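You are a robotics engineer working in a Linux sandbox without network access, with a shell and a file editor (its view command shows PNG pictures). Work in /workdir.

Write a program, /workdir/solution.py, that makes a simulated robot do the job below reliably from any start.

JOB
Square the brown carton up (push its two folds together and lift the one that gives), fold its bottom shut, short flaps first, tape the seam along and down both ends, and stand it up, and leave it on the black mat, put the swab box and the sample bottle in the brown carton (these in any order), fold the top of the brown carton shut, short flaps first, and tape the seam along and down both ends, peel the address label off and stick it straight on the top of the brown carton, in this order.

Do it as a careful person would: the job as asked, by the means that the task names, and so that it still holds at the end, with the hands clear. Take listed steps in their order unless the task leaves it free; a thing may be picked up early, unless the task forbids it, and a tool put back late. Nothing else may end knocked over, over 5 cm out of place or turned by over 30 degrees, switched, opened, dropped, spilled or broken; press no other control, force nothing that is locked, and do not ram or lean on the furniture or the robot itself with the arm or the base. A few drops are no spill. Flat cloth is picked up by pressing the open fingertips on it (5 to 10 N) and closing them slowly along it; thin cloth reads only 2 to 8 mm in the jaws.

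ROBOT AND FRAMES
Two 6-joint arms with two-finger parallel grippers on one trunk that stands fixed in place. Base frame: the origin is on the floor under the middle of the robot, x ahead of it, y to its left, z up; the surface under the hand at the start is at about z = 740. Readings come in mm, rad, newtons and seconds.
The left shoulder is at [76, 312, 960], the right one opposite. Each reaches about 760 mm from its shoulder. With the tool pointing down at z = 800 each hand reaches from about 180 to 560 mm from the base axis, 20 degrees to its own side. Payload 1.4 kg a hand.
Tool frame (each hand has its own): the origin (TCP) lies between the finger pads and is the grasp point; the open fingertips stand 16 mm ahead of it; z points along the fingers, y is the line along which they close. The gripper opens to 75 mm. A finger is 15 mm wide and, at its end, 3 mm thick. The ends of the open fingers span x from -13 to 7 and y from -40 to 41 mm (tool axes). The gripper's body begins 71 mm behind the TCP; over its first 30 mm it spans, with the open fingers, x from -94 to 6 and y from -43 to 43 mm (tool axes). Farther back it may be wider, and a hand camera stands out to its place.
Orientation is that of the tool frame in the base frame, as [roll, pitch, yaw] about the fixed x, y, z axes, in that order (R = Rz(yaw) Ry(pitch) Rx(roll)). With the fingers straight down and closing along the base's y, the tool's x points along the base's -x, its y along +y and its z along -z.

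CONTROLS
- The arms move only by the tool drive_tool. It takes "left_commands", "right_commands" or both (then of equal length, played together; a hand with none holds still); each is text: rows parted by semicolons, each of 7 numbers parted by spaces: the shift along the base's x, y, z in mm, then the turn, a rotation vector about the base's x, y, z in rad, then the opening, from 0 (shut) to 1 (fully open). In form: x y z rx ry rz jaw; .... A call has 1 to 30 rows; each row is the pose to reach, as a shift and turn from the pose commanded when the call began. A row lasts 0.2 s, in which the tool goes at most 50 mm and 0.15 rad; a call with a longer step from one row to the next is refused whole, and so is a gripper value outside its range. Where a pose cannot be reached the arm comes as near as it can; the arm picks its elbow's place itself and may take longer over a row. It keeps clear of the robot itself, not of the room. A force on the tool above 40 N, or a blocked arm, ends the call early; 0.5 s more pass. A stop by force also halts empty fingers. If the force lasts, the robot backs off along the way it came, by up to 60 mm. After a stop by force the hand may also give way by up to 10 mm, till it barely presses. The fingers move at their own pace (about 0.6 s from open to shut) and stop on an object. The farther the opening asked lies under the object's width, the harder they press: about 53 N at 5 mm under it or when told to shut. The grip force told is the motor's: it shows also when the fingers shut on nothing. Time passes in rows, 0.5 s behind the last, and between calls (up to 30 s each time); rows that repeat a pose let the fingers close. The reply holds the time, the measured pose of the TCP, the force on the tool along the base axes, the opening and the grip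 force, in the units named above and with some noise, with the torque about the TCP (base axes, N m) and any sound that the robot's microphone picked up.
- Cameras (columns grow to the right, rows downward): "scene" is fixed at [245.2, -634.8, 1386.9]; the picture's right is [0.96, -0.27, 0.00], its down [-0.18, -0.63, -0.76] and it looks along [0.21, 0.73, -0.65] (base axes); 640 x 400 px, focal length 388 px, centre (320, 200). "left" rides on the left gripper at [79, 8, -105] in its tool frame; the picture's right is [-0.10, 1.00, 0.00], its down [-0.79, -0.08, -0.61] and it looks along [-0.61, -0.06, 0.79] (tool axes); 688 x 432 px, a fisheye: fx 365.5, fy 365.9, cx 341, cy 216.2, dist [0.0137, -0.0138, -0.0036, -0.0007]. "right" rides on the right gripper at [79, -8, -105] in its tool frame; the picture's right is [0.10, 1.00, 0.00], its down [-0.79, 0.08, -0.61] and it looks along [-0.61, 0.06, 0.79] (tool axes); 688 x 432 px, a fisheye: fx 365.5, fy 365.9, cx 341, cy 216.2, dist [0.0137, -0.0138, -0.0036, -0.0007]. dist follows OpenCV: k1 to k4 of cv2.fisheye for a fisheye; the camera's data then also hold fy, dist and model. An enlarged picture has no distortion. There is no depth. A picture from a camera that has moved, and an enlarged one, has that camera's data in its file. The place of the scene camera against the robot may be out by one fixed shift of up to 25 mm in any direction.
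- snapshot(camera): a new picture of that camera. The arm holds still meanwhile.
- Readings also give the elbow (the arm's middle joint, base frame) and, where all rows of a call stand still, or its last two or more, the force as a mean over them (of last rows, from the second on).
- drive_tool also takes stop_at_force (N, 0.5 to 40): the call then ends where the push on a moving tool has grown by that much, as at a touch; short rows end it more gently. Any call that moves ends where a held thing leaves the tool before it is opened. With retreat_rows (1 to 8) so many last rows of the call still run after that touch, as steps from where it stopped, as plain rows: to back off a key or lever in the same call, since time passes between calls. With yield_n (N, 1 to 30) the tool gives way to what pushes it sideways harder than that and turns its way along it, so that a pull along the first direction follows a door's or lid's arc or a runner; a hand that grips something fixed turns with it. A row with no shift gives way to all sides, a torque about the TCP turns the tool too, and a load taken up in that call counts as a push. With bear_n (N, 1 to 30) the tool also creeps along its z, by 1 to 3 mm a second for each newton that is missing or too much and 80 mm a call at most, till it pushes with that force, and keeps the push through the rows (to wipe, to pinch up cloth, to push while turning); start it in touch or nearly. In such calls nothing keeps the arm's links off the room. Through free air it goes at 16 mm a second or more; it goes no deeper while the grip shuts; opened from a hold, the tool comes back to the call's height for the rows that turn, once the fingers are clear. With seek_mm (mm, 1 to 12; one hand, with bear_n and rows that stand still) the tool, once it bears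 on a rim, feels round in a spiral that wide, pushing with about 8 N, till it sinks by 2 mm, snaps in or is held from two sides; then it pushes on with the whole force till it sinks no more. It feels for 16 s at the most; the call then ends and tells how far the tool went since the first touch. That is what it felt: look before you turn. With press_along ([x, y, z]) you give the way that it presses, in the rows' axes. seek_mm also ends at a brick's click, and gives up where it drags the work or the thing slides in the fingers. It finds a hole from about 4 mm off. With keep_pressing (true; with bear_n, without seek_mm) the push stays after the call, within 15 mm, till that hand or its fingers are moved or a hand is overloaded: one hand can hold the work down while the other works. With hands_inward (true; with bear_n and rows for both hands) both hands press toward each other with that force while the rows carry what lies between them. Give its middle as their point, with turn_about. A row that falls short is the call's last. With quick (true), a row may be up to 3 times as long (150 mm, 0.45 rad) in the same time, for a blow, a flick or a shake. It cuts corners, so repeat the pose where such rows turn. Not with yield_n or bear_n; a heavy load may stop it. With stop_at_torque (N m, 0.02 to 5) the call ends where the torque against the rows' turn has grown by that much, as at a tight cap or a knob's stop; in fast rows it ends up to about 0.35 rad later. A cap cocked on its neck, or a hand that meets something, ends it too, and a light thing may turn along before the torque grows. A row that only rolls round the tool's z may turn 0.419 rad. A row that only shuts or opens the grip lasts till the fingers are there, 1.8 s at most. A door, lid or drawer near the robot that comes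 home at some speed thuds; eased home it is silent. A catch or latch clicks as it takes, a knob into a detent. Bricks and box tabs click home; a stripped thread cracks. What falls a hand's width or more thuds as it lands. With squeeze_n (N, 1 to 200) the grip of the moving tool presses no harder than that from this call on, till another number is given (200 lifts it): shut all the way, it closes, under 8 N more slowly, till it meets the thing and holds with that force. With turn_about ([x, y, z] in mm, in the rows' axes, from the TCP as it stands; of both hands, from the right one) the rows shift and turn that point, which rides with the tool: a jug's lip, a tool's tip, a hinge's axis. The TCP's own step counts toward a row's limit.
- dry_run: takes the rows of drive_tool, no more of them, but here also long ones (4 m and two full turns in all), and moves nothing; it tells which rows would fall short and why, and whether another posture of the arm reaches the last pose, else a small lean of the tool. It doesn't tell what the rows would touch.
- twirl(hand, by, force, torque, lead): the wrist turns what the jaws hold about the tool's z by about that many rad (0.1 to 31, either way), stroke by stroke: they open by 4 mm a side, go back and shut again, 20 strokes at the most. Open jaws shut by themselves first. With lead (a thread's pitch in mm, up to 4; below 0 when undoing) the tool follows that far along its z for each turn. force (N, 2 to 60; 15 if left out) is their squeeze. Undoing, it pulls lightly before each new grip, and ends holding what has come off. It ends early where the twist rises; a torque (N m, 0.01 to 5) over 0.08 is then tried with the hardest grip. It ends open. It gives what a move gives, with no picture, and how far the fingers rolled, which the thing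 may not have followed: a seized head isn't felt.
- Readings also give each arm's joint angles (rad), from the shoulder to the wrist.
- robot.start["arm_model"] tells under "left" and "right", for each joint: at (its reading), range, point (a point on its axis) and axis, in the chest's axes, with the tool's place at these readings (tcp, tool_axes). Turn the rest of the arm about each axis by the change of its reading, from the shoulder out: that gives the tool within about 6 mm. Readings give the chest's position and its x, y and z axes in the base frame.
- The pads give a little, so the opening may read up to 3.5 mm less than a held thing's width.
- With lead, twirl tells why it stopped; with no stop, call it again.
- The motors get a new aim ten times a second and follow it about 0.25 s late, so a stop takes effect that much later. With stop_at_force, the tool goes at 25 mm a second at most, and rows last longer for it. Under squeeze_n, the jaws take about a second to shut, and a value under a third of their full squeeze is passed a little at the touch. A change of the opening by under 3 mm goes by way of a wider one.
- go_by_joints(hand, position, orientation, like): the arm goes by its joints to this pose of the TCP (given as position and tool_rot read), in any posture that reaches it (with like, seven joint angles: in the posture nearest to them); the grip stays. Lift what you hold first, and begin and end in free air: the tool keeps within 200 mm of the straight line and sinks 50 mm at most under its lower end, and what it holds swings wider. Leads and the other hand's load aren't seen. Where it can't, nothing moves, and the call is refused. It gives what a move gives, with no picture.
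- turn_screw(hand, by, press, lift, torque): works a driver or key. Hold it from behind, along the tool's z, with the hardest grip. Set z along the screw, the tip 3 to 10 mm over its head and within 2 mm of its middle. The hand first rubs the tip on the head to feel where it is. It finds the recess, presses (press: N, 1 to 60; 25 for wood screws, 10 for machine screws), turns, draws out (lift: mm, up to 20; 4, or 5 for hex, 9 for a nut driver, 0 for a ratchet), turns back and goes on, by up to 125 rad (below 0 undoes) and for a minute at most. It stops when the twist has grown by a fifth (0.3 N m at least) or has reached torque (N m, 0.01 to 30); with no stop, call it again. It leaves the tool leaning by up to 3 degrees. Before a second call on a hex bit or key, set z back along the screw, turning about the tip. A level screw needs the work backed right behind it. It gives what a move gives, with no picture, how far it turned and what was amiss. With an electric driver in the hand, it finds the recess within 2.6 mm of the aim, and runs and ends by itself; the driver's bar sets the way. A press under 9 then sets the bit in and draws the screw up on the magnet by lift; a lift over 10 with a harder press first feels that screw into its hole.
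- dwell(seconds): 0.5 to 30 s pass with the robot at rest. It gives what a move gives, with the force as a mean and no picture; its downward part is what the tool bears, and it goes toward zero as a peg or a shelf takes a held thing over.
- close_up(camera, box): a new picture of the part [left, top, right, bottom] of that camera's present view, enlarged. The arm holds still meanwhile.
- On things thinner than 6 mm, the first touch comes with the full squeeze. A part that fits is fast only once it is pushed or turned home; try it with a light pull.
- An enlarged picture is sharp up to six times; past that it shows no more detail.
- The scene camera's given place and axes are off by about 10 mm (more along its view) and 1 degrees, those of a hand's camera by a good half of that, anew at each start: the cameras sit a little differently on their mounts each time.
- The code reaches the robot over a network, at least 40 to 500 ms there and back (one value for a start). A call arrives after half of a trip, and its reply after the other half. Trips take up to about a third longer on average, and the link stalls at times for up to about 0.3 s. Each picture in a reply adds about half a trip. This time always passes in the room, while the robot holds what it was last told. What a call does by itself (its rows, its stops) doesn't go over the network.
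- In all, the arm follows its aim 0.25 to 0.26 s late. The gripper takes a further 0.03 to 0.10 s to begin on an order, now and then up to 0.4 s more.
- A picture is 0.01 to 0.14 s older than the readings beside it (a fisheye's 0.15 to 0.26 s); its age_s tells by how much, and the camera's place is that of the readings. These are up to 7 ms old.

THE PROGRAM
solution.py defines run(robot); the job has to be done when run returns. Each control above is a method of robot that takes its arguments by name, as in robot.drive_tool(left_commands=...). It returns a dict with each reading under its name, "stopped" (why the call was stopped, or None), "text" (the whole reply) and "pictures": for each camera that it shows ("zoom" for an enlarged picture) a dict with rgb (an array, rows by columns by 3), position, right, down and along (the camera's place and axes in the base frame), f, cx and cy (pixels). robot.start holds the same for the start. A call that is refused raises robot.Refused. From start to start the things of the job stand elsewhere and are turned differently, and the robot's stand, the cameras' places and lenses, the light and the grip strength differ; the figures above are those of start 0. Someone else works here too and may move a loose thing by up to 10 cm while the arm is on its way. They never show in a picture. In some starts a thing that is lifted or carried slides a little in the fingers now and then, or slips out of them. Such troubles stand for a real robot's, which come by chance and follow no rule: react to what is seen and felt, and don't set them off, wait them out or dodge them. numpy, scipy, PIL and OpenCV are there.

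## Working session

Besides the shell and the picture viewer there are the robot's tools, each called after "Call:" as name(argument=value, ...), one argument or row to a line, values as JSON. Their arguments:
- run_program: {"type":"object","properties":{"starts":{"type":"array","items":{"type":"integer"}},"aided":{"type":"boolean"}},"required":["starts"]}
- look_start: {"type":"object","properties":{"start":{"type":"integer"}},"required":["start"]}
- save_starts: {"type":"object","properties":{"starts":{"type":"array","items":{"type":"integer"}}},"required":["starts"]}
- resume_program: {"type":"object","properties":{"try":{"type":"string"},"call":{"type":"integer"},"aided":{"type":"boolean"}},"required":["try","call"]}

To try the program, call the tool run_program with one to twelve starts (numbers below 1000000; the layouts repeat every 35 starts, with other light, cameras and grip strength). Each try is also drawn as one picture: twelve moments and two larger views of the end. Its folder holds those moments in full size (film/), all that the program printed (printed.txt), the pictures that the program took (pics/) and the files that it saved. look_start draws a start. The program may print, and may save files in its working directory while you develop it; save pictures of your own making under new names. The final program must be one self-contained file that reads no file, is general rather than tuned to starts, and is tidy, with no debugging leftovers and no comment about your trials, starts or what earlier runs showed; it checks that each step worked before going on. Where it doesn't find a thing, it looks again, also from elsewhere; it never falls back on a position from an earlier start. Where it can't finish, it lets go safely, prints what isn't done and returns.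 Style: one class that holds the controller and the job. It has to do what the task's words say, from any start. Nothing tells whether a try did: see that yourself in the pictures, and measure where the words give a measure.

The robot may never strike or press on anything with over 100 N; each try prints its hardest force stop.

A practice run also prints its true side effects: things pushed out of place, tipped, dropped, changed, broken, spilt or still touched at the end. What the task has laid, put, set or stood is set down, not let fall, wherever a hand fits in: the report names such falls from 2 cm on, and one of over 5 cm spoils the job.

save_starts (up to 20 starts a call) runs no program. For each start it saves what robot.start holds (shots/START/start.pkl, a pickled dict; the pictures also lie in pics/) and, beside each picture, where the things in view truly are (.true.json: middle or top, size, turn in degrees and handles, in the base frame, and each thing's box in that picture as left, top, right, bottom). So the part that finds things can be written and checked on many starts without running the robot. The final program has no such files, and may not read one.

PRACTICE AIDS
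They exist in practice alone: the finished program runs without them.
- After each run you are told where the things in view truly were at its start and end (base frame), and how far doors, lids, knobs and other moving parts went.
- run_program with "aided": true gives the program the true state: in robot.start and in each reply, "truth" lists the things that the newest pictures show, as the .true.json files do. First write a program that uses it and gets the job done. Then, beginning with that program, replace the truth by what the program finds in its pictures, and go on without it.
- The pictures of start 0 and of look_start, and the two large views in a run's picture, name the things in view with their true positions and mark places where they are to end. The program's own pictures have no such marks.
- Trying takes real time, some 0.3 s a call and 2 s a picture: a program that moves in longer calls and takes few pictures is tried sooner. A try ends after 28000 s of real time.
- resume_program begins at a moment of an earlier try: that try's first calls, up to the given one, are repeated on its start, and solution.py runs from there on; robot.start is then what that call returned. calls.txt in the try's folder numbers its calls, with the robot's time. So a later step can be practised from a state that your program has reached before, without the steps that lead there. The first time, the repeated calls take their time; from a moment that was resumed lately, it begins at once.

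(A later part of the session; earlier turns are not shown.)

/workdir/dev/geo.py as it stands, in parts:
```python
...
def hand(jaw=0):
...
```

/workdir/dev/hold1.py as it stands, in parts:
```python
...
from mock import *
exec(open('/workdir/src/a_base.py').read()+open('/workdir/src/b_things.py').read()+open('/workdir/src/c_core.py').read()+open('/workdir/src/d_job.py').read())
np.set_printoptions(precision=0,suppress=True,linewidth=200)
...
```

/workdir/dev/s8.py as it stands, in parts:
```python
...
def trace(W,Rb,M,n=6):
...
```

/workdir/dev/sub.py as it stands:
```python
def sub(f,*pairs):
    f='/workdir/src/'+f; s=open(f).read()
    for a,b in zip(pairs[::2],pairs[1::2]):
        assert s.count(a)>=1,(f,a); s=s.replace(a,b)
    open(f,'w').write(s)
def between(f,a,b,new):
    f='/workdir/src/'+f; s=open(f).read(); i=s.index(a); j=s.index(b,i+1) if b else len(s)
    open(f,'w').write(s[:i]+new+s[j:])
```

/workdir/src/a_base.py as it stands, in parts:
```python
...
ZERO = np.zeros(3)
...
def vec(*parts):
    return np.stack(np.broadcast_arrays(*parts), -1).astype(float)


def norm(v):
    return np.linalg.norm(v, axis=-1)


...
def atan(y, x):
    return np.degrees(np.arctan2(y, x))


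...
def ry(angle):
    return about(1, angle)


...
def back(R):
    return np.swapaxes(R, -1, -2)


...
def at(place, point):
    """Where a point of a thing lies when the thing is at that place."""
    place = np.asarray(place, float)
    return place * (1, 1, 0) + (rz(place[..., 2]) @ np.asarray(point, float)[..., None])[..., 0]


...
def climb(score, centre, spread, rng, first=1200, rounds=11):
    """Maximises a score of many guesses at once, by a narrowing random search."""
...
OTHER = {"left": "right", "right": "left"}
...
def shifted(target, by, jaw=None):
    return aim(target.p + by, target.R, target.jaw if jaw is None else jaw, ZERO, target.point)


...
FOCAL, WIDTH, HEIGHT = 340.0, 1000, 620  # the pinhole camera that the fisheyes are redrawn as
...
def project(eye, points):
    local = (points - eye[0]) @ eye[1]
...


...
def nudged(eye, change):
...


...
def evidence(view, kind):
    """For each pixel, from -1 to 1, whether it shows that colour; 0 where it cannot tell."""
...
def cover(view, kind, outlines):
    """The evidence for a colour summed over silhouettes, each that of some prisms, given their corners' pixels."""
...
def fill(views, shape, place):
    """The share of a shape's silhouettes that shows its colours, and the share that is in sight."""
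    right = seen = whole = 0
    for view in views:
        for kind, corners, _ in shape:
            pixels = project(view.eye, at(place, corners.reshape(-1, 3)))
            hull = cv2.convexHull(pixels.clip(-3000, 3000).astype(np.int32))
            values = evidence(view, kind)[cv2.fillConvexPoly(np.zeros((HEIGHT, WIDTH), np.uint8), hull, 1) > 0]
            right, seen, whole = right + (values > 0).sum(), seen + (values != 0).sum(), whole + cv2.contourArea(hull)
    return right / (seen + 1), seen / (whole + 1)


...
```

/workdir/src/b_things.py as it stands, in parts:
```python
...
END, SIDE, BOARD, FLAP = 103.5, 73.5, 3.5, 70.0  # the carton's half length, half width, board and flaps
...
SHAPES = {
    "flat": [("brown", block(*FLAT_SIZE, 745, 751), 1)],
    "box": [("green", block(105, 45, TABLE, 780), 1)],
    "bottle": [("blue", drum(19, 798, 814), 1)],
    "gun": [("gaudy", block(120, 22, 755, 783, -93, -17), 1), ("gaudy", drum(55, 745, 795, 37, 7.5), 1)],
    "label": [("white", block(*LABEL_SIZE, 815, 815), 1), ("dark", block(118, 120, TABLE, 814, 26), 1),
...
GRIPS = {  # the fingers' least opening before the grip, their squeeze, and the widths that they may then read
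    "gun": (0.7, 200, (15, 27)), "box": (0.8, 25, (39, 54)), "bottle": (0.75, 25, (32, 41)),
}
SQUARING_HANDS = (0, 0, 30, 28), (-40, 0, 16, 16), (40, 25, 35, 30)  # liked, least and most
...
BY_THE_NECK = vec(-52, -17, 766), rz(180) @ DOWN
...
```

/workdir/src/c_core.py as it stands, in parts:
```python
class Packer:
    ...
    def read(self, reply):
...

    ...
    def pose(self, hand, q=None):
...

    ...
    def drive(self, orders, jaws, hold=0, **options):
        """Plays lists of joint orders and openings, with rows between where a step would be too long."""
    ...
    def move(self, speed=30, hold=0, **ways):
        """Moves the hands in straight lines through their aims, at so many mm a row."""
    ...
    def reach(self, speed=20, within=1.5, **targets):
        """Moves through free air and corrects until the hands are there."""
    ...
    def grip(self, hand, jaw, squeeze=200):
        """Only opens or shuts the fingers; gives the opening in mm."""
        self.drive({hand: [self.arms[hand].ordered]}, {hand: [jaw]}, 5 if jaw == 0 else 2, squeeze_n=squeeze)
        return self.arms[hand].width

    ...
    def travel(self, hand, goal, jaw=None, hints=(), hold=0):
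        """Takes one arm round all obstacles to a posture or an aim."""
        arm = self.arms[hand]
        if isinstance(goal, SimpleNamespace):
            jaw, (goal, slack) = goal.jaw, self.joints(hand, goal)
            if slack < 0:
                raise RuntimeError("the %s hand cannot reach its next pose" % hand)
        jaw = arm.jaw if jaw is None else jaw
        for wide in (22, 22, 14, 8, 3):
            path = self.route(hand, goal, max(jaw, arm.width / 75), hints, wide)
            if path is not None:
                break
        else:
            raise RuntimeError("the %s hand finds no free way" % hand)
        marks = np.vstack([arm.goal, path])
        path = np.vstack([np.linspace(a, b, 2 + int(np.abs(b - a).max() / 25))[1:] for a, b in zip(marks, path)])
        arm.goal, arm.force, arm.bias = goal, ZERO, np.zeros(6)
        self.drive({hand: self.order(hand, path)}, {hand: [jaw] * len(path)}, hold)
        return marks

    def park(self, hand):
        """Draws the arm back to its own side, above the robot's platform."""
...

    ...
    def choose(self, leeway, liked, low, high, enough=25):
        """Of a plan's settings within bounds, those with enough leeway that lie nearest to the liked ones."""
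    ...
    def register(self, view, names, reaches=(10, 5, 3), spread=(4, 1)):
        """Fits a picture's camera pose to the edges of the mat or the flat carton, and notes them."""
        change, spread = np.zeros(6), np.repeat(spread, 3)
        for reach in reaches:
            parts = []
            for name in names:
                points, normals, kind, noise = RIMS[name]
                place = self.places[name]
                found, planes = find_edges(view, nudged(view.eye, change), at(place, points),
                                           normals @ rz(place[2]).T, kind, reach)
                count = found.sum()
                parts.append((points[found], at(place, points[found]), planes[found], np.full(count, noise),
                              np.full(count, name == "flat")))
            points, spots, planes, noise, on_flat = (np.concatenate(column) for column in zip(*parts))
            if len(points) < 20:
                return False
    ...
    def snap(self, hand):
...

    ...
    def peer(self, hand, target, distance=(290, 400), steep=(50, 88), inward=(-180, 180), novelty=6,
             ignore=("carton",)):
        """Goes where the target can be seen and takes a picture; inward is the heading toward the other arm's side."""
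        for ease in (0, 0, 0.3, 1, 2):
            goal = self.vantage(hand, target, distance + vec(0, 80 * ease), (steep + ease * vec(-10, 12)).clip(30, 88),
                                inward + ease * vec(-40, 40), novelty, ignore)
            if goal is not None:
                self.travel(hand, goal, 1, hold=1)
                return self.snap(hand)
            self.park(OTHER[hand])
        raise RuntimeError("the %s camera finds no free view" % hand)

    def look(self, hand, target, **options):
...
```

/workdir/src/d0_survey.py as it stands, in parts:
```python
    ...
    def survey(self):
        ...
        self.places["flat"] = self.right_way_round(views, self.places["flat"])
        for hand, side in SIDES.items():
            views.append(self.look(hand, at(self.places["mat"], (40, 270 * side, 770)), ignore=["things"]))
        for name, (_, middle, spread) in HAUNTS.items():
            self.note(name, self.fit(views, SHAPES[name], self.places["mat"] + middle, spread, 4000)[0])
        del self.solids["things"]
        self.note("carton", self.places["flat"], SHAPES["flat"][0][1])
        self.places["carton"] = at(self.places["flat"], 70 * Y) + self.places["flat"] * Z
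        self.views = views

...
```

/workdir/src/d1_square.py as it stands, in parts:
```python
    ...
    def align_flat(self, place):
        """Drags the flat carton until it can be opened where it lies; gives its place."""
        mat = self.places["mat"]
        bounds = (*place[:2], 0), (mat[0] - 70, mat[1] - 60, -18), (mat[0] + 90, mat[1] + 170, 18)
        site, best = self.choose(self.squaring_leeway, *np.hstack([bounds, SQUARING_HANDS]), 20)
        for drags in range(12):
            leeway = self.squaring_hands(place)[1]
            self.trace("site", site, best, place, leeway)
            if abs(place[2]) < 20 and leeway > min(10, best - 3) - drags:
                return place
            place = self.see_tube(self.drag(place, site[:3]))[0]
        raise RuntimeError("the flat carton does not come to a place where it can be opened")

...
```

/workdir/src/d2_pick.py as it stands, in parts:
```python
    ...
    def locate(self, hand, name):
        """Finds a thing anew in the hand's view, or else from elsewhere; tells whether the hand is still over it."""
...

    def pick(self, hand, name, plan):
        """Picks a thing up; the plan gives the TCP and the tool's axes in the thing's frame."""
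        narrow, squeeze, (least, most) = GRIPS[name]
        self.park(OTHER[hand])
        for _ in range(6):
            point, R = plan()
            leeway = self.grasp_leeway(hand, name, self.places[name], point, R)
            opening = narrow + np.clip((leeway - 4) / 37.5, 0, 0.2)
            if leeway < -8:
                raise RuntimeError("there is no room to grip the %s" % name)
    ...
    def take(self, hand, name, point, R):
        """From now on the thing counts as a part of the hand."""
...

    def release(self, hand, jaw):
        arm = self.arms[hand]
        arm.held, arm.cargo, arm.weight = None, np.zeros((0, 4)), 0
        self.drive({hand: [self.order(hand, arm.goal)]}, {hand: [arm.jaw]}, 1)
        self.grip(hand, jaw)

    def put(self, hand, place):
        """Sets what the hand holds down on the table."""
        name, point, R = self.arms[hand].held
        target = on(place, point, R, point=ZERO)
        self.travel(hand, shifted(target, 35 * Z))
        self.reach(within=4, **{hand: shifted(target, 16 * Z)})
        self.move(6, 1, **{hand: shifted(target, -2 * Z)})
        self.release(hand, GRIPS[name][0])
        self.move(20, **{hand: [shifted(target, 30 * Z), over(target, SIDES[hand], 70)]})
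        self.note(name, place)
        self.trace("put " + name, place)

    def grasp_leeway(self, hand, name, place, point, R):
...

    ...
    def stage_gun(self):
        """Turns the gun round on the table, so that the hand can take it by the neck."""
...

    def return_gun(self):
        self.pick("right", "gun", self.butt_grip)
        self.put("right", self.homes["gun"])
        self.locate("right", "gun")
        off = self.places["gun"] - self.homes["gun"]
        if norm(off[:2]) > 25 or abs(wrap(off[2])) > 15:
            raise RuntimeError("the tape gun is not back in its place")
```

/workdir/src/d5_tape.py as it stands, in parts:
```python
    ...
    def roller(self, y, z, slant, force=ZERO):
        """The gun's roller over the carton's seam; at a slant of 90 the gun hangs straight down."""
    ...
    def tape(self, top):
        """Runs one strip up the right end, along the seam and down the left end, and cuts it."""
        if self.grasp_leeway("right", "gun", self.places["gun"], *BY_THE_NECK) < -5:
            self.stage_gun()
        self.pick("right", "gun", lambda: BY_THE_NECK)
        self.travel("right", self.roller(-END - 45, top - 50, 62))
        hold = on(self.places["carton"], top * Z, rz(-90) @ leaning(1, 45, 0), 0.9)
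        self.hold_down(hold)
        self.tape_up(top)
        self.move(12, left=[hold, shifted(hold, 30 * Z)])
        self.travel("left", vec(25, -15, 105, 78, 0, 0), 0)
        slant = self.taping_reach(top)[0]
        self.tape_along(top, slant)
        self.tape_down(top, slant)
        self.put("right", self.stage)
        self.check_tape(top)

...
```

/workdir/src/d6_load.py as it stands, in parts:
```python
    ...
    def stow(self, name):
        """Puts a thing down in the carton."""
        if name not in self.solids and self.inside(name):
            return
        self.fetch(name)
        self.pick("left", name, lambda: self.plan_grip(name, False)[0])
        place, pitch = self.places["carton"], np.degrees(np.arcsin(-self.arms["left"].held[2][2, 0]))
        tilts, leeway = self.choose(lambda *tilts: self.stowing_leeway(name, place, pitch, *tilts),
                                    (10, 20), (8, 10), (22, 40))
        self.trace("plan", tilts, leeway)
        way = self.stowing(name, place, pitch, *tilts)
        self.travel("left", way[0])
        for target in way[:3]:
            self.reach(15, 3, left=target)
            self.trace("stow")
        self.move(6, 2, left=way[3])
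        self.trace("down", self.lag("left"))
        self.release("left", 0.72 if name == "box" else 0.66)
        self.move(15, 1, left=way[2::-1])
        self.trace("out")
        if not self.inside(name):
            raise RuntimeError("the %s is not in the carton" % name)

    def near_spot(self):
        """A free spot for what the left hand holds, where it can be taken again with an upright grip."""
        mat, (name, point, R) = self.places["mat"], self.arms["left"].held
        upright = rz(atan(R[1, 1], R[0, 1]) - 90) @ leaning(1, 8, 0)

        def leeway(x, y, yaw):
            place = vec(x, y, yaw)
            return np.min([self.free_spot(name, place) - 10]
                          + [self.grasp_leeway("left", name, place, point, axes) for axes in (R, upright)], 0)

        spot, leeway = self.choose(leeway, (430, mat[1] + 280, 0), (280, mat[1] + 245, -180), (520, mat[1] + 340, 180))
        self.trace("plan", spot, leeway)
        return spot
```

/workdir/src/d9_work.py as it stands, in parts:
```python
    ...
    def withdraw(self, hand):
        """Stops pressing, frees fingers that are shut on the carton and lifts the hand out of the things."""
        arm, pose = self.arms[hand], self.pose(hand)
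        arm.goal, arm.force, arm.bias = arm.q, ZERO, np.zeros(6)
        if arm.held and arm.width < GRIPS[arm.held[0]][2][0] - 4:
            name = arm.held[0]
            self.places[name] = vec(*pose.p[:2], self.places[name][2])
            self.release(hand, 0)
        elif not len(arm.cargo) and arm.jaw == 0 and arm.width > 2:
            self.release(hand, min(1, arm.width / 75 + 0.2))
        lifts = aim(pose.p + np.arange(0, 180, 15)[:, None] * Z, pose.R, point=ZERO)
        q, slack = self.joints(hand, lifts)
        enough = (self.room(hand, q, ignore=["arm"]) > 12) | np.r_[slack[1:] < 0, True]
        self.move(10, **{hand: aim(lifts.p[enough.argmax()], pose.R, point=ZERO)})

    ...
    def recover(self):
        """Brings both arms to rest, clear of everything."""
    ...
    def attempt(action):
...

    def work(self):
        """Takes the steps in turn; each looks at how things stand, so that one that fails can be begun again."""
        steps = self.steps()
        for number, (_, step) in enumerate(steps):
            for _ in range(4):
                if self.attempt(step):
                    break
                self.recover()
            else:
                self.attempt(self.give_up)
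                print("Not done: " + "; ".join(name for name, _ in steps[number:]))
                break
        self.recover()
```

```bash
cd /workdir && cp -r src backup/src_1215 && cat > /tmp/e.py <<'EOF'
exec(open('/workdir/dev/sub.py').read())
sub('a_base.py', '''    right = seen = whole = 0
''', '''    right = wrong = seen = whole = 0
''', '''            values = evidence(view, kind)[cv2.fillConvexPoly(np.zeros((HEIGHT, WIDTH), np.uint8), hull, 1) > 0]
            right, seen, whole = right + (values > 0).sum(), seen + (values != 0).sum(), whole + cv2.contourArea(hull)
    return right / (seen + 1), seen / (whole + 1)
''', '''            within = cv2.fillConvexPoly(np.zeros((HEIGHT, WIDTH), np.uint8), hull, 1) > 0
            values = evidence(view, kind)[within & ~view.hidden]
            right, wrong = right + (values > 0).sum(), wrong + (values < 0).sum() + 0.2 * (values == 0).sum()
            seen, whole = seen + len(values), whole + cv2.contourArea(hull)
    return right / (right + wrong + 1), seen / (whole + 1)
''')
sub('b_things.py', '(39, 54)', '(36, 54)')
sub('c_core.py', '''        self.drive({hand: [self.arms[hand].ordered]}, {hand: [jaw]}, 5 if jaw == 0 else 2, squeeze_n=squeeze)
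        return''', '''        def drive():
            self.drive({hand: [self.arms[hand].ordered]}, {hand: [jaw]}, 5 if jaw == 0 else 2, squeeze_n=squeeze)

        if not self.attempt(drive):
            drive()
        return''')
sub('d1_square.py', '''        bounds = (*place[:2], 0), (mat[0] - 70, mat[1] - 60, -18), (mat[0] + 90, mat[1] + 170, 18)
        site, best = self.choose(self.squaring_leeway, *np.hstack([bounds, SQUARING_HANDS]), 20)
        for drags in range(12):
            leeway''', '''        bounds = (*place[:2], 0), (mat[0] - 70, mat[1] - 60, -13), (mat[0] + 90, mat[1] + 170, 13)
        for drags in range(12):
            site, best = self.choose(self.squaring_leeway, *np.hstack([bounds, SQUARING_HANDS]), 20)
            leeway''')
sub('d2_pick.py', '''    def pick(self, hand, name, plan):
''', '''    def find(self, hand, name):
        """Looks for a thing if it has slipped out of the hand."""
        if name not in self.solids:
            self.peer(hand, at(self.places[name], 770 * Z), ignore=())
            self.locate(hand, name)

    def pick(self, hand, name, plan):
''', '''        self.park(OTHER[hand])
        for _ in range(6):''', '''        self.park(OTHER[hand])
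        self.find(hand, name)
        for _ in range(6):''', '''    def release(self, hand, jaw):
''', '''    def has_slid(self, hand):
        """Looks at what the hand holds; if it has slid or pivoted in the fingers, notes how it is held now."""
        arm, view = self.arms[hand], self.snap(hand)
        name, point, R = arm.held
        eye = nudged(arm.mount, arm.fix[12:])

        def score(slides):
            turns, shifts = back(ry(slides[:, 2]))[:, None], vec(slides[:, 0], 0, slides[:, 1])[:, None, None]
            return sum(cover(view, kind, project(eye, (corners - point) @ R @ turns + shifts))
                       for kind, corners, _ in SHAPES[name]) / (1 + 0.002 * norm(slides))

        out, down, pivot = climb(score, ZERO, (30, 30, 25), self.rng)[0]
        view.eye = eye
        self.trace("held " + name, [view], [(k, (c - point) @ R @ ry(pivot).T + (out, 0, down), w) for k, c, w in SHAPES[name]], ZERO, out, down, pivot)
        if max(abs(out), abs(down), 2 * abs(pivot)) < 8:
            return False
        R = R @ ry(-pivot)
        self.take(hand, name, point - R @ (out, 0, down), R)
        return True

    def lower(self, hand, target):
        """Lowers the held thing until it stands, which comes early if it has slid in the fingers."""
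        for height in (12, 7, 2, -2):
            self.move(6, 1, **{hand: shifted(target, height * Z)})
            lag = self.lag(hand, ZERO)[2]
            self.trace("plan", "lower", height, lag)
            if lag < -8:
                self.move(6, 1, **{hand: shifted(target, (height - lag - 4) * Z)})
                return

    def release(self, hand, jaw):
''', '''        self.travel(hand, shifted(target, 35 * Z))
        self.reach(within=4, **{hand: shifted(target, 16 * Z)})
        self.move(6, 1, **{hand: shifted(target, -2 * Z)})
''', '''        self.travel(hand, shifted(target, 38 * Z))
        self.reach(within=4, **{hand: shifted(target, 24 * Z)})
        self.lower(hand, target)
''', '''    def return_gun(self):
''', '''    def take_gun(self, ready):
        """Brings the gun to that aim, held by its neck; if it slides on the way, it is laid down and gripped anew."""
        for _ in range(5):
            if self.grasp_leeway("right", "gun", self.places["gun"], *BY_THE_NECK) < -5:
                self.stage_gun()
            self.pick("right", "gun", lambda: BY_THE_NECK)
            self.travel("right", ready, hold=1)
            if not self.has_slid("right"):
                return
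            self.put("right", self.stage)
        raise RuntimeError("the tape gun keeps sliding in the fingers")

    def return_gun(self):
''')
sub('d5_tape.py', '''        if self.grasp_leeway("right", "gun", self.places["gun"], *BY_THE_NECK) < -5:
            self.stage_gun()
        self.pick("right", "gun", lambda: BY_THE_NECK)
        self.travel("right", self.roller(-END - 45, top - 50, 62))
''', '''        self.take_gun(self.roller(-END - 45, top - 50, 62))
''')
sub('d6_load.py', '''        for name in names:
            if self''', '''        for name in names:
            self.find("left", name)
            if self''', '''        self.move(6, 2, left=way[3])
''', '''        self.lower("left", shifted(way[3], 2 * Z))
''', '(430, mat[1] + 280, 0)', '(430, mat[1] + 305, 0)')
sub('d9_work.py', '''            name = arm.held[0]
            self.places[name] = vec(*pose.p[:2], self.places[name][2])
''', '''            name, point, R = arm.held
            axes = pose.R @ R.T
            self.places[name] = vec(*(pose.p - axes @ point)[:2], atan(axes[1, 0], axes[0, 0]))
''', '''                    return

    @static''', '''                    break
        if "gun" in self.homes and not self.arms["right"].held:
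            self.attempt(lambda: self.find("right", "gun"))

    @static''')
between('d9_work.py', '    def work(self):', '        self.recover()\n\n', '') if False else None
s = open('/workdir/src/d9_work.py').read()
i = s.index('    def work(self):')
s = s[:i] + '''    def persist(self, step):
        """Each step looks at how things stand, so one that fails can be begun again once the hands are free."""
        for _ in range(5):
            if self.attempt(step):
                return True
            self.recover()
            if any(arm.held for arm in self.arms.values()):
                break
        return False

    def work(self):
        steps = self.steps()
        for number, (_, step) in enumerate(steps):
            if not self.persist(step):
                self.attempt(self.give_up)
                print("Not done: " + "; ".join(name for name, _ in steps[number:]))
                break
        self.recover()

'''
open('/workdir/src/d9_work.py', 'w').write(s)
EOF
python3 /tmp/e.py && cat > dev/strip.py <<'EOF'
import ast, glob, re
src = ''.join(open(f).read() for f in sorted(glob.glob('/workdir/src/[a-e]*_*.py')))
lines = src.split('\n'); drop = set()
for node in ast.walk(ast.parse(src)):
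    if isinstance(node, (ast.Expr, ast.Assign)):
        text = lines[node.lineno - 1].strip()
        if text.startswith(('self.trace(', 'self.reply = ')) or text.endswith('# dev'): drop |= set(range(node.lineno, node.end_lineno + 1))
out = '\n'.join(l for k, l in enumerate(lines, 1) if k not in drop)
ast.parse(out); open('/workdir/solution.py', 'w').write(out)
EOF
sed -i 's|cat src/\[a-e\]\*_\*.py > solution.py;|python3 dev/strip.py;|' build && sed -i 's/^        self.views = views$/        self.views = views  # dev/' src/d0_survey.py && sed -i 's/^        view.eye = eye$/        view.eye = eye  # dev/' src/d2_pick.py && grep -n "self.views = " src/d*.py; ./build final; ./res 083_start8 6 6
```

```text
src/d0_survey.py:60:        self.views = views  # dev
src/d3_carry.py:6:        self.views = self.views_of(near, shapes[0][..., 2].max() - 70, inwards)
2049 solution.py
083_start8 call 184
2225 solution.py
```

Call:
resume_program(
  try="083_start8",
  call=184,
  aided=true,
)

```text
start 8: the program ran to its end; ended at 447 s after 65 calls; force stops 1, the hardest at 43 N; side effects: none; picture: runs/086_start8/film.png
truly, at the start (base frame, mm): brown carton middle [430.0, 70.0, 744.0], turned -90.0 degrees; black mat top [435.0, 0.0, 742.0], turned -90.0 degrees; swab box middle [503.0, 287.0, 760.0], turned 88.0 degrees; brown carton inside top [385.0, 70.0, 815.0], turned -90.0 degrees; sample bottle middle [363.0, 324.0, 777.0], turned 83.0 degrees; address label middle [590.0, 275.0, 815.0], turned -90.0 degrees; brown carton back bottom flap middle [344.0, -70.0, 753.0], turned to 0.0 degrees (shut 90.0, open 0.0); brown carton right bottom flap middle [348.0, -100.0, 746.0], turned to -0.0 degrees (shut 90.0, open 0.0); brown carton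 front bottom flap middle [344.0, 70.0, 744.0], turned to 0.0 degrees (shut 90.0, open 0.0); brown carton left bottom flap middle [348.0, 100.0, 750.0], turned to 0.0 degrees (shut 90.0, open 0.0); brown carton back wall middle [430.0, -70.0, 753.0], turned to 178.0 degrees (shut 90.0, open 0.0); brown carton right wall middle [430.0, -100.0, 746.0], turned to 2.0 degrees (shut 90.0, open 0.0); brown carton left wall middle [430.0, 100.0, 750.0], turned to 2.0 degrees (shut 90.0, open 0.0); brown carton back top flap middle [516.0, -70.0, 753.0], turned to 0.0 degrees (shut 90.0, open 0.0); brown carton front top flap middle [516.0, 70.0, 744.0], turned to 0.0 degrees (shut 90.0, open 0.0); brown carton left top flap middle [512.0, 100.0, 750.0], turned to 0.0 degrees (shut 90.0, open 0.0)
truly, at the end (base frame, mm): brown carton middle [396.0, -71.0, 863.0], turned -85.0 degrees; black mat top [435.0, 0.0, 742.0], turned -90.0 degrees; swab box middle [459.0, 284.0, 760.0], turned 96.0 degrees; brown carton inside top [468.0, -65.0, 908.0], turned -85.0 degrees; sample bottle middle [363.0, 324.0, 777.0], turned 83.0 degrees; address label middle [590.0, 275.0, 815.0], turned -90.0 degrees; red tape gun middle [388.0, -410.0, 789.0], turned 73.0 degrees; green tea towel middle [377.0, -469.0, 753.0]; brown carton right wall middle [476.0, -169.0, 863.0], turned to 87.9 degrees (shut 90.0, open 0.0); brown carton right bottom flap middle [474.0, -133.0, 910.0], turned to 90.5 degrees (shut 90.0, open 0.0); brown carton front bottom flap middle [424.0, -69.0, 936.0], turned to 52.4 degrees (shut 90.0, open 0.0); brown carton right top flap middle [476.0, -168.0, 781.0], turned to 1.2 degrees (shut 90.0, open 0.0); brown carton front top flap middle [396.0, -71.0,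 777.0], turned to -0.3 degrees (shut 90.0, open 0.0); brown carton back bottom flap middle [511.0, -66.0, 936.0], turned to 52.5 degrees (shut 90.0, open 0.0); brown carton left wall middle [460.0, 34.0, 863.0], turned to 87.9 degrees (shut 90.0, open 0.0); brown carton left bottom flap middle [461.0, -2.0, 911.0], turned to 88.9 degrees (shut 90.0, open 0.0)
truly, parts that move: brown carton back bottom flap turns from 90 (shut) to 0 (open) degrees: 0 at the start, 0 to 90.3 on the way, 52.5 at the end; brown carton right bottom flap turns from 90 (shut) to 0 (open) degrees: -0 at the start, -0 to 151.4 on the way, 90.5 at the end; brown carton front bottom flap turns from 90 (shut) to 0 (open) degrees: 0 at the start, 0 to 90.3 on the way, 52.4 at the end; brown carton left bottom flap turns from 90 (shut) to 0 (open) degrees: 0 at the start, 0 to 148.9 on the way, 88.9 at the end; brown carton back wall turns from 90 (shut) to 0 (open) degrees: 178 at the start, 45 to 178 on the way, 92.1 at the end; brown carton right wall turns from 90 (shut) to 0 (open) degrees: 2 at the start, 2 to 135 on the way, 87.9 at the end; brown carton left wall turns from 90 (shut) to 0 (open) degrees: 2 at the start, 2 to 135 on the way, 87.9 at the end; brown carton back top flap turns from 90 (shut) to 0 (open) degrees: 0 at the start, -0.2 to 4.6 on the way, 1.9 at the end
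```

```bash
cd /workdir && cut -c1-200 runs/086_start8/log.txt | tail -42; ls runs/086_start8/*held*
```

```text
189 see (463 -73 7) 1 (635 732 687 650 604 630) (0.9 0.9) C=[390 -81 863] y-84 t90 LB=89 LW=88 RB=90
189 plan right (0.0 30 40 -8) 16
189 plan left (0.0 48 35 -0.7) 13
194 fold 0 (0.5 0.5) (2.0 2.0) l(389 -83 968) F(-4 1 1) r(537 -64 971) F(6 0 1) C=[387 -79 863] y-85 t90 BB=6 FB=6 LB=89 LW=88 RB=90
195 fold 14 (8 6) (1.9 1.9) l(395 -84 964) F(-7 2 1) r(532 -66 970) F(7 0 0) C=[388 -79 863] y-86 t90 BB=12 FB=11 LB=89 LW=88 RB=90
196 fold 20 (14 14) (3.0 3) l(401 -83 963) F(-7 2 1) r(525 -68 967) F(1 -1 -2) C=[390 -79 863] y-87 t90 BB=20 FB=14 LB=89 LW=88 RB=90
197 fold 28 (24 23) (4 4) l(409 -83 961) F(-7 1 2) r(517 -69 964) F(7 0 -1) C=[391 -79 863] y-87 t90 BB=27 FB=22 LB=89 LW=88 RB=90
198 fold 37 (34 31) (5 5) l(417 -81 957) F(-5 -2 3) r(511 -70 960) F(2 0 0) C=[391 -78 863] y-87 t90 BB=32 FB=31 LB=89 LW=88 RB=90
199 fold 45 (43 37) (5 6) l(422 -81 952) F(-6 -1 4) r(507 -71 957) F(8 -1 5) C=[391 -78 863] y-87 t90 BB=37 FB=39 LB=89 LW=88 RB=90
200 fold 51 (49 49) (5 7) l(426 -80 949) F(-7 1 5) r(498 -71 950) F(6 1 5) C=[391 -78 863] y-87 t90 BB=50 FB=44 LB=89 LW=88 RB=90
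201 fold 63 (63 69) (6 7) l(435 -80 941) F(-3 -1 7) r(484 -72 938) F(5 0 4) C=[395 -78 863] y-87 t90 BB=72 BT=3 FB=58 FT=-2 LB=89 LW=88 RB=90
202 fold 77 (75 83) (6 6) l(441 -79 931) F(-2 -1 7) r(477 -74 926) F(2 0 4) C=[396 -77 863] y-87 t90 BB=85 BT=4 FB=74 FT=-2 LB=89 LW=88 RB=90
203 fold 89 (89 89) (6 5) l(445 -78 919) F(-1 -1 7) r(480 -71 919) F(2 1 6) C=[394 -78 863] y-87 t90 BB=90 BT=3 FB=90 LB=90 LW=88 RB=90
205 off l(446 -78 1001) F(0 0 -2) r(480 -72 1004) F(5 0 1) C=[396 -77 863] y-87 t90 BB=52 FB=52 LB=89 LW=87 RB=90
210 see (468 -75 4) 4 (467 509 573 557 621 604) (1.0 0.9) C=[396 -76 863] y-87 t90 BB=52 FB=52 LB=89 LW=87 RB=90
214 locate gun (562 -306 87) (1.0 3 1.4) 1.0 1.0 C=[396 -76 863] y-87 t90 BB=52 FB~52 LB~89 LW~87 RB=90
216 locate gun (561 -305 87) (-0.7 0.4 -0.4) 1.0 1.0 C=[396 -76 863] y-87 t90 BB~52 FB~52 LB~89 LW~87 RB=90
219 grip gun 22 19 l(215 332 976) F(0 0 0) r(575 -357 748) F(-2 0 0) C=[396 -76 863] y-87 t90 BB~52 FB~52 LB~89 LW~87 RB=90
222 held gun (0.0 0.0 0.0) -2.3 12 -9 C=[396 -76 863] y-87 t90 BB=52 FB=52 LB=89 LW~87 RB=90
TROUBLE travel<put<take_gun<tape<close RuntimeError('the right hand cannot reach its next pose')
TROUBLE travel<put<put_away RuntimeError('the right hand cannot reach its next pose')
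TROUBLE travel<put<put_away RuntimeError('the right hand cannot reach its next pose')
TROUBLE travel<put<put_away RuntimeError('the right hand cannot reach its next pose')
   [233] heard: thud
235 locate gun (530 -339 58) (-32 -34 -28) 0.7 0.9 C=[395 -60 863] y-85 t90 BB=52 FB=52 LB~89 LW~87 RB=90
235 locate gun (489 -379 69) (-72 -73 -18) 0.8 0.5 C=[395 -60 863] y-85 t90 BB=52 FB=52 LB~89 LW~87 RB=90
TROUBLE pick<return_gun<give_up RuntimeError('there is no room to grip the gun')
Not done: fold and tape the long bottom flaps
242 plan lower 12 -0.2
243 plan lower 7 -1.2
244 plan lower 2 -0.9
245 plan lower -2 -1.1
248 put gun (489 -379 69) l(212 331 978) F(0 1 -1) r(468 -443 821) F(3 -1 0) C=[395 -60 863] y-85 t90 BB~52 FB~52 LB~89 LW~87 RB=90
END calls 249 cpu 7 time 446.5 troubles 5
runs/086_start8/k19_held_gun.pkl
runs/086_start8/v19_held_gun.jpg
```

View /workdir/runs/086_start8/v19_held_gun.jpg

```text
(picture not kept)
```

```bash
cd /workdir && cut -c1-200 runs/086_start8/log.txt | grep -n "\[" | grep -v " C[=~]" ; sed -n '222,250p' runs/086_start8/calls.txt | cut -c1-160
```

```text
24:   [233] heard: thud
222 412.9 s snapshot
223 413.9 s drive_tool
224 414.7 s drive_tool
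225 415.5 s drive_tool
226 416.3 s drive_tool
227 417.1 s drive_tool
228 417.9 s drive_tool
229 418.6 s drive_tool
230 419.4 s drive_tool
231 420.2 s drive_tool
232 421.0 s drive_tool
233 425.9 s drive_tool
234 426.0 s snapshot
235 426.1 s snapshot
236 427.7 s drive_tool
237 428.7 s drive_tool
238 429.5 s drive_tool
239 432.3 s drive_tool
240 433.3 s drive_tool
241 434.3 s drive_tool
242 435.7 s drive_tool
243 436.6 s drive_tool
244 437.6 s drive_tool
245 438.6 s drive_tool
246 439.6 s drive_tool
247 441.1 s drive_tool
248 442.7 s drive_tool
249 446.5 s drive_tool
```

```bash
cd /workdir && cat > /tmp/e.py <<'EOF'
exec(open('/workdir/dev/sub.py').read())
sub('d2_pick.py', '''        """Looks at what the hand holds; if it has slid or pivoted in the fingers, notes how it is held now."""
''', '''        """Whether the hand's camera shows that the held thing has slid or pivoted in the fingers."""
''', '''        if max(abs(out), abs(down), 2 * abs(pivot)) < 8:
            return False
        R = R @ ry(-pivot)
        self.take(hand, name, point - R @ (out, 0, down), R)
        return True
''', '''        return max(abs(out), abs(down), abs(pivot)) > 7
''')
sub('c_core.py', '''        jaw = arm.jaw if jaw is None else jaw
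        for wide''', '''        jaw = arm.jaw if jaw is None else jaw
        if arm.held and jaw > 0:
            raise RuntimeError("the %s hand is not free" % hand)
        for wide''')
EOF
python3 /tmp/e.py && ./res 083_start8 6
```

```text
083_start8 call 184
2223 solution.py
```

Call:
resume_program(
  try="083_start8",
  call=184,
  aided=true,
)

```text
start 8: the program ran to its end; ended at 1078 s after 388 calls; force stops 0; side effects: none; picture: runs/087_start8/film.png
truly, at the start (base frame, mm): brown carton middle [430.0, 70.0, 744.0], turned -90.0 degrees; black mat top [435.0, 0.0, 742.0], turned -90.0 degrees; swab box middle [503.0, 287.0, 760.0], turned 88.0 degrees; brown carton inside top [385.0, 70.0, 815.0], turned -90.0 degrees; sample bottle middle [363.0, 324.0, 777.0], turned 83.0 degrees; address label middle [590.0, 275.0, 815.0], turned -90.0 degrees; brown carton back bottom flap middle [344.0, -70.0, 753.0], turned to 0.0 degrees (shut 90.0, open 0.0); brown carton right bottom flap middle [348.0, -100.0, 746.0], turned to -0.0 degrees (shut 90.0, open 0.0); brown carton front bottom flap middle [344.0, 70.0, 744.0], turned to 0.0 degrees (shut 90.0, open 0.0); brown carton left bottom flap middle [348.0, 100.0, 750.0], turned to 0.0 degrees (shut 90.0, open 0.0); brown carton back wall middle [430.0, -70.0, 753.0], turned to 178.0 degrees (shut 90.0, open 0.0); brown carton right wall middle [430.0, -100.0, 746.0], turned to 2.0 degrees (shut 90.0, open 0.0); brown carton left wall middle [430.0, 100.0, 750.0], turned to 2.0 degrees (shut 90.0, open 0.0); brown carton back top flap middle [516.0, -70.0, 753.0], turned to 0.0 degrees (shut 90.0, open 0.0); brown carton front top flap middle [516.0, 70.0, 744.0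], turned to 0.0 degrees (shut 90.0, open 0.0); brown carton left top flap middle [512.0, 100.0, 750.0], turned to 0.0 degrees (shut 90.0, open 0.0)
truly, at the end (base frame, mm): brown carton middle [524.0, -61.0, 794.0], turned -89.0 degrees; address label middle [452.0, -64.0, 847.0], turned -179.0 degrees; green tea towel middle [408.0, -476.0, 757.0]; brown carton right top flap middle [452.0, -130.0, 841.0], turned to 90.6 degrees (shut 90.0, open 0.0); brown carton right wall middle [453.0, -166.0, 794.0], turned to 88.5 degrees (shut 90.0, open 0.0); red tape gun middle [462.0, -299.0, 769.0], turned 10.0 degrees; brown carton back top flap middle [416.0, -66.0, 845.0], turned to 90.3 degrees (shut 90.0, open 0.0); brown carton back wall middle [380.0, -66.0, 794.0], turned to 91.5 degrees (shut 90.0, open 0.0); brown carton front top flap middle [488.0, -62.0, 845.0], turned to 90.3 degrees (shut 90.0, open 0.0); brown carton left wall middle [451.0, 38.0, 794.0], turned to 88.5 degrees (shut 90.0, open 0.0); brown carton left top flap middle [452.0, 2.0, 841.0], turned to 90.0 degrees (shut 90.0, open 0.0); red cloth middle [377.0, -662.0, 757.0]; label feeder middle [616.0, 275.0, 777.0], turned -90.0 degrees
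truly, parts that move: brown carton back bottom flap turns from 90 (shut) to 0 (open) degrees: 0 at the start, 0 to 90.4 on the way, 90 at the end; brown carton right bottom flap turns from 90 (shut) to 0 (open) degrees: -0 at the start, -0 to 90.8 on the way, 89.7 at the end; brown carton front bottom flap turns from 90 (shut) to 0 (open) degrees: 0 at the start, 0 to 90.4 on the way, 90 at the end; brown carton left bottom flap turns from 90 (shut) to 0 (open) degrees: 0 at the start, 0 to 90.7 on the way, 89.8 at the end; brown carton back wall turns from 90 (shut) to 0 (open) degrees: 178 at the start, 90.7 to 178 on the way, 91.5 at the end; brown carton right wall turns from 90 (shut) to 0 (open) degrees: 2 at the start, 2 to 89.3 on the way, 88.5 at the end; brown carton left wall turns from 90 (shut) to 0 (open) degrees: 2 at the start, 2 to 89.3 on the way, 88.5 at the end; brown carton back top flap turns from 90 (shut) to 0 (open) degrees: 0 at the start, -0.6 to 90.4 on the way, 90.3 at the end
```

```bash
cd /workdir; cat logs; G='TROUBLE|END|Not done|^   \[|tape \(|^mat|held|lower|DONE|grip' W=130 ./logs
```

```text
#!/bin/bash
# logs of the newest run's starts
N0=$(ls -d /workdir/runs/* | sort -V | tail -1 | sed 's/.*\///; s/_.*//'); N0=${R:-$N0}
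for d in $(ls -d /workdir/runs/${N0}_* | sort -V); do echo "== ${d##*/}"; cat $d/log.txt | grep -E "${G:-.}" | sed -E 's/[BFLR]B[=~](89|90) ?//g; s/ t90//; s/LW~[0-9]+ ?//' | cut -c1-${W:-220} | tail -${N:-60}; done
== 087_start8
221 grip gun 22 19 l(218 331 976) F(1 0 0) r(575 -356 748) F(1 0 0) C=[397 -76 863] y-89 BB~52 FB~52 
224 held gun (0.0 0.0 0.0) 1.1 -1.2 1.4 C=[397 -76 863] y-89 BB=52 FB=52 
   [259] heard: snap
263 plan lower 12 0.7
264 plan lower 7 -0.5
265 plan lower 2 -1.6
266 plan lower -2 -4
273 plan tape (206 44 42)
DONE 6 fold and tape the long bottom flaps call 273 time 507.7
277 plan tape (206 44 44)
301 plan tape (0 0 0)
DONE 7 stand the carton up call 301 time 562.1
310 grip box 44 24 l(448 289 758) F(0 1 0) r(234 -326 979) F(1 1 0) C=[524 -33 794] y-89 LW=88 
317 plan lower 12 -1.6
318 plan lower 7 -2.2
319 plan lower 2 -1.8
320 plan lower -2 -4
DONE 8 put the swab box in call 325 time 602.4
334 grip bottle 37 44 l(352 335 799) F(0 0 2) r(234 -326 979) F(0 -1 0) C=[524 -29 794] y-89 LW=88 
342 plan lower 12 1.7
343 plan lower 7 -0.9
344 plan lower 2 -1.5
345 plan lower -2 -2.5
DONE 9 put the sample bottle in call 350 time 641.9
DONE 10 slide the carton back call 366 time 672.2
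DONE 11 fold the short top flaps call 386 time 712.4
417 held (10 5 10) l(360 -58 944) F(-1 0 0) r(484 -46 841) F(1 0 24) C=[525 -55 794] y-84 FT=90 LT=90 LW=88 RT=90
440 grip gun 22 19 l(215 331 978) F(0 -2 1) r(577 -350 750) F(0 0 1) C=[521 -62 794] y-85 BT~51 FT=53 LT~88 RT=90
443 held gun (0.0 0.0 0.0) 0.0 0.1 -0.1 C=[521 -62 794] y-85 BT=51 FT=53 LT=88 RT=90
   [478] heard: snap
482 plan lower 12 -0.4
483 plan lower 7 -0.5
484 plan lower 2 -0.8
485 plan lower -2 -2.4
493 plan tape (202 44 0)
495 plan tape (204 44 44)
DONE 12 fold and tape the long top flaps call 495 time 926.8
DONE 13 leave the carton on the mat call 508 time 956.3
517 grip gun 22 31 l(216 331 973) F(1 0 1) r(572 -387 749) F(5 0 2) C=[522 -48 794] y-89 BT~90 FT=90 LT~90 RT=90
521 plan lower 12 -0.3
522 plan lower 7 -0.4
523 plan lower 2 0.1
524 plan lower -2 -0.1
DONE 14 put the tape gun back call 528 time 988.2
549 held label (0.0 0.0 0.0) (-6 91 0.8 -12) 1.0 C=[522 -48 794] y-89 L (459 -67 922) y-180 t42 (886 958)
DONE 15 stick the label on call 568 time 1071.0
END calls 572 cpu 36 time 1077.8 troubles 0
```

```bash
cd /workdir && ./res - && nproc && df -h /workdir | tail -1
```

```text
2223 solution.py
2
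/dev/vda        252G  2.2G   79G   3% /
```

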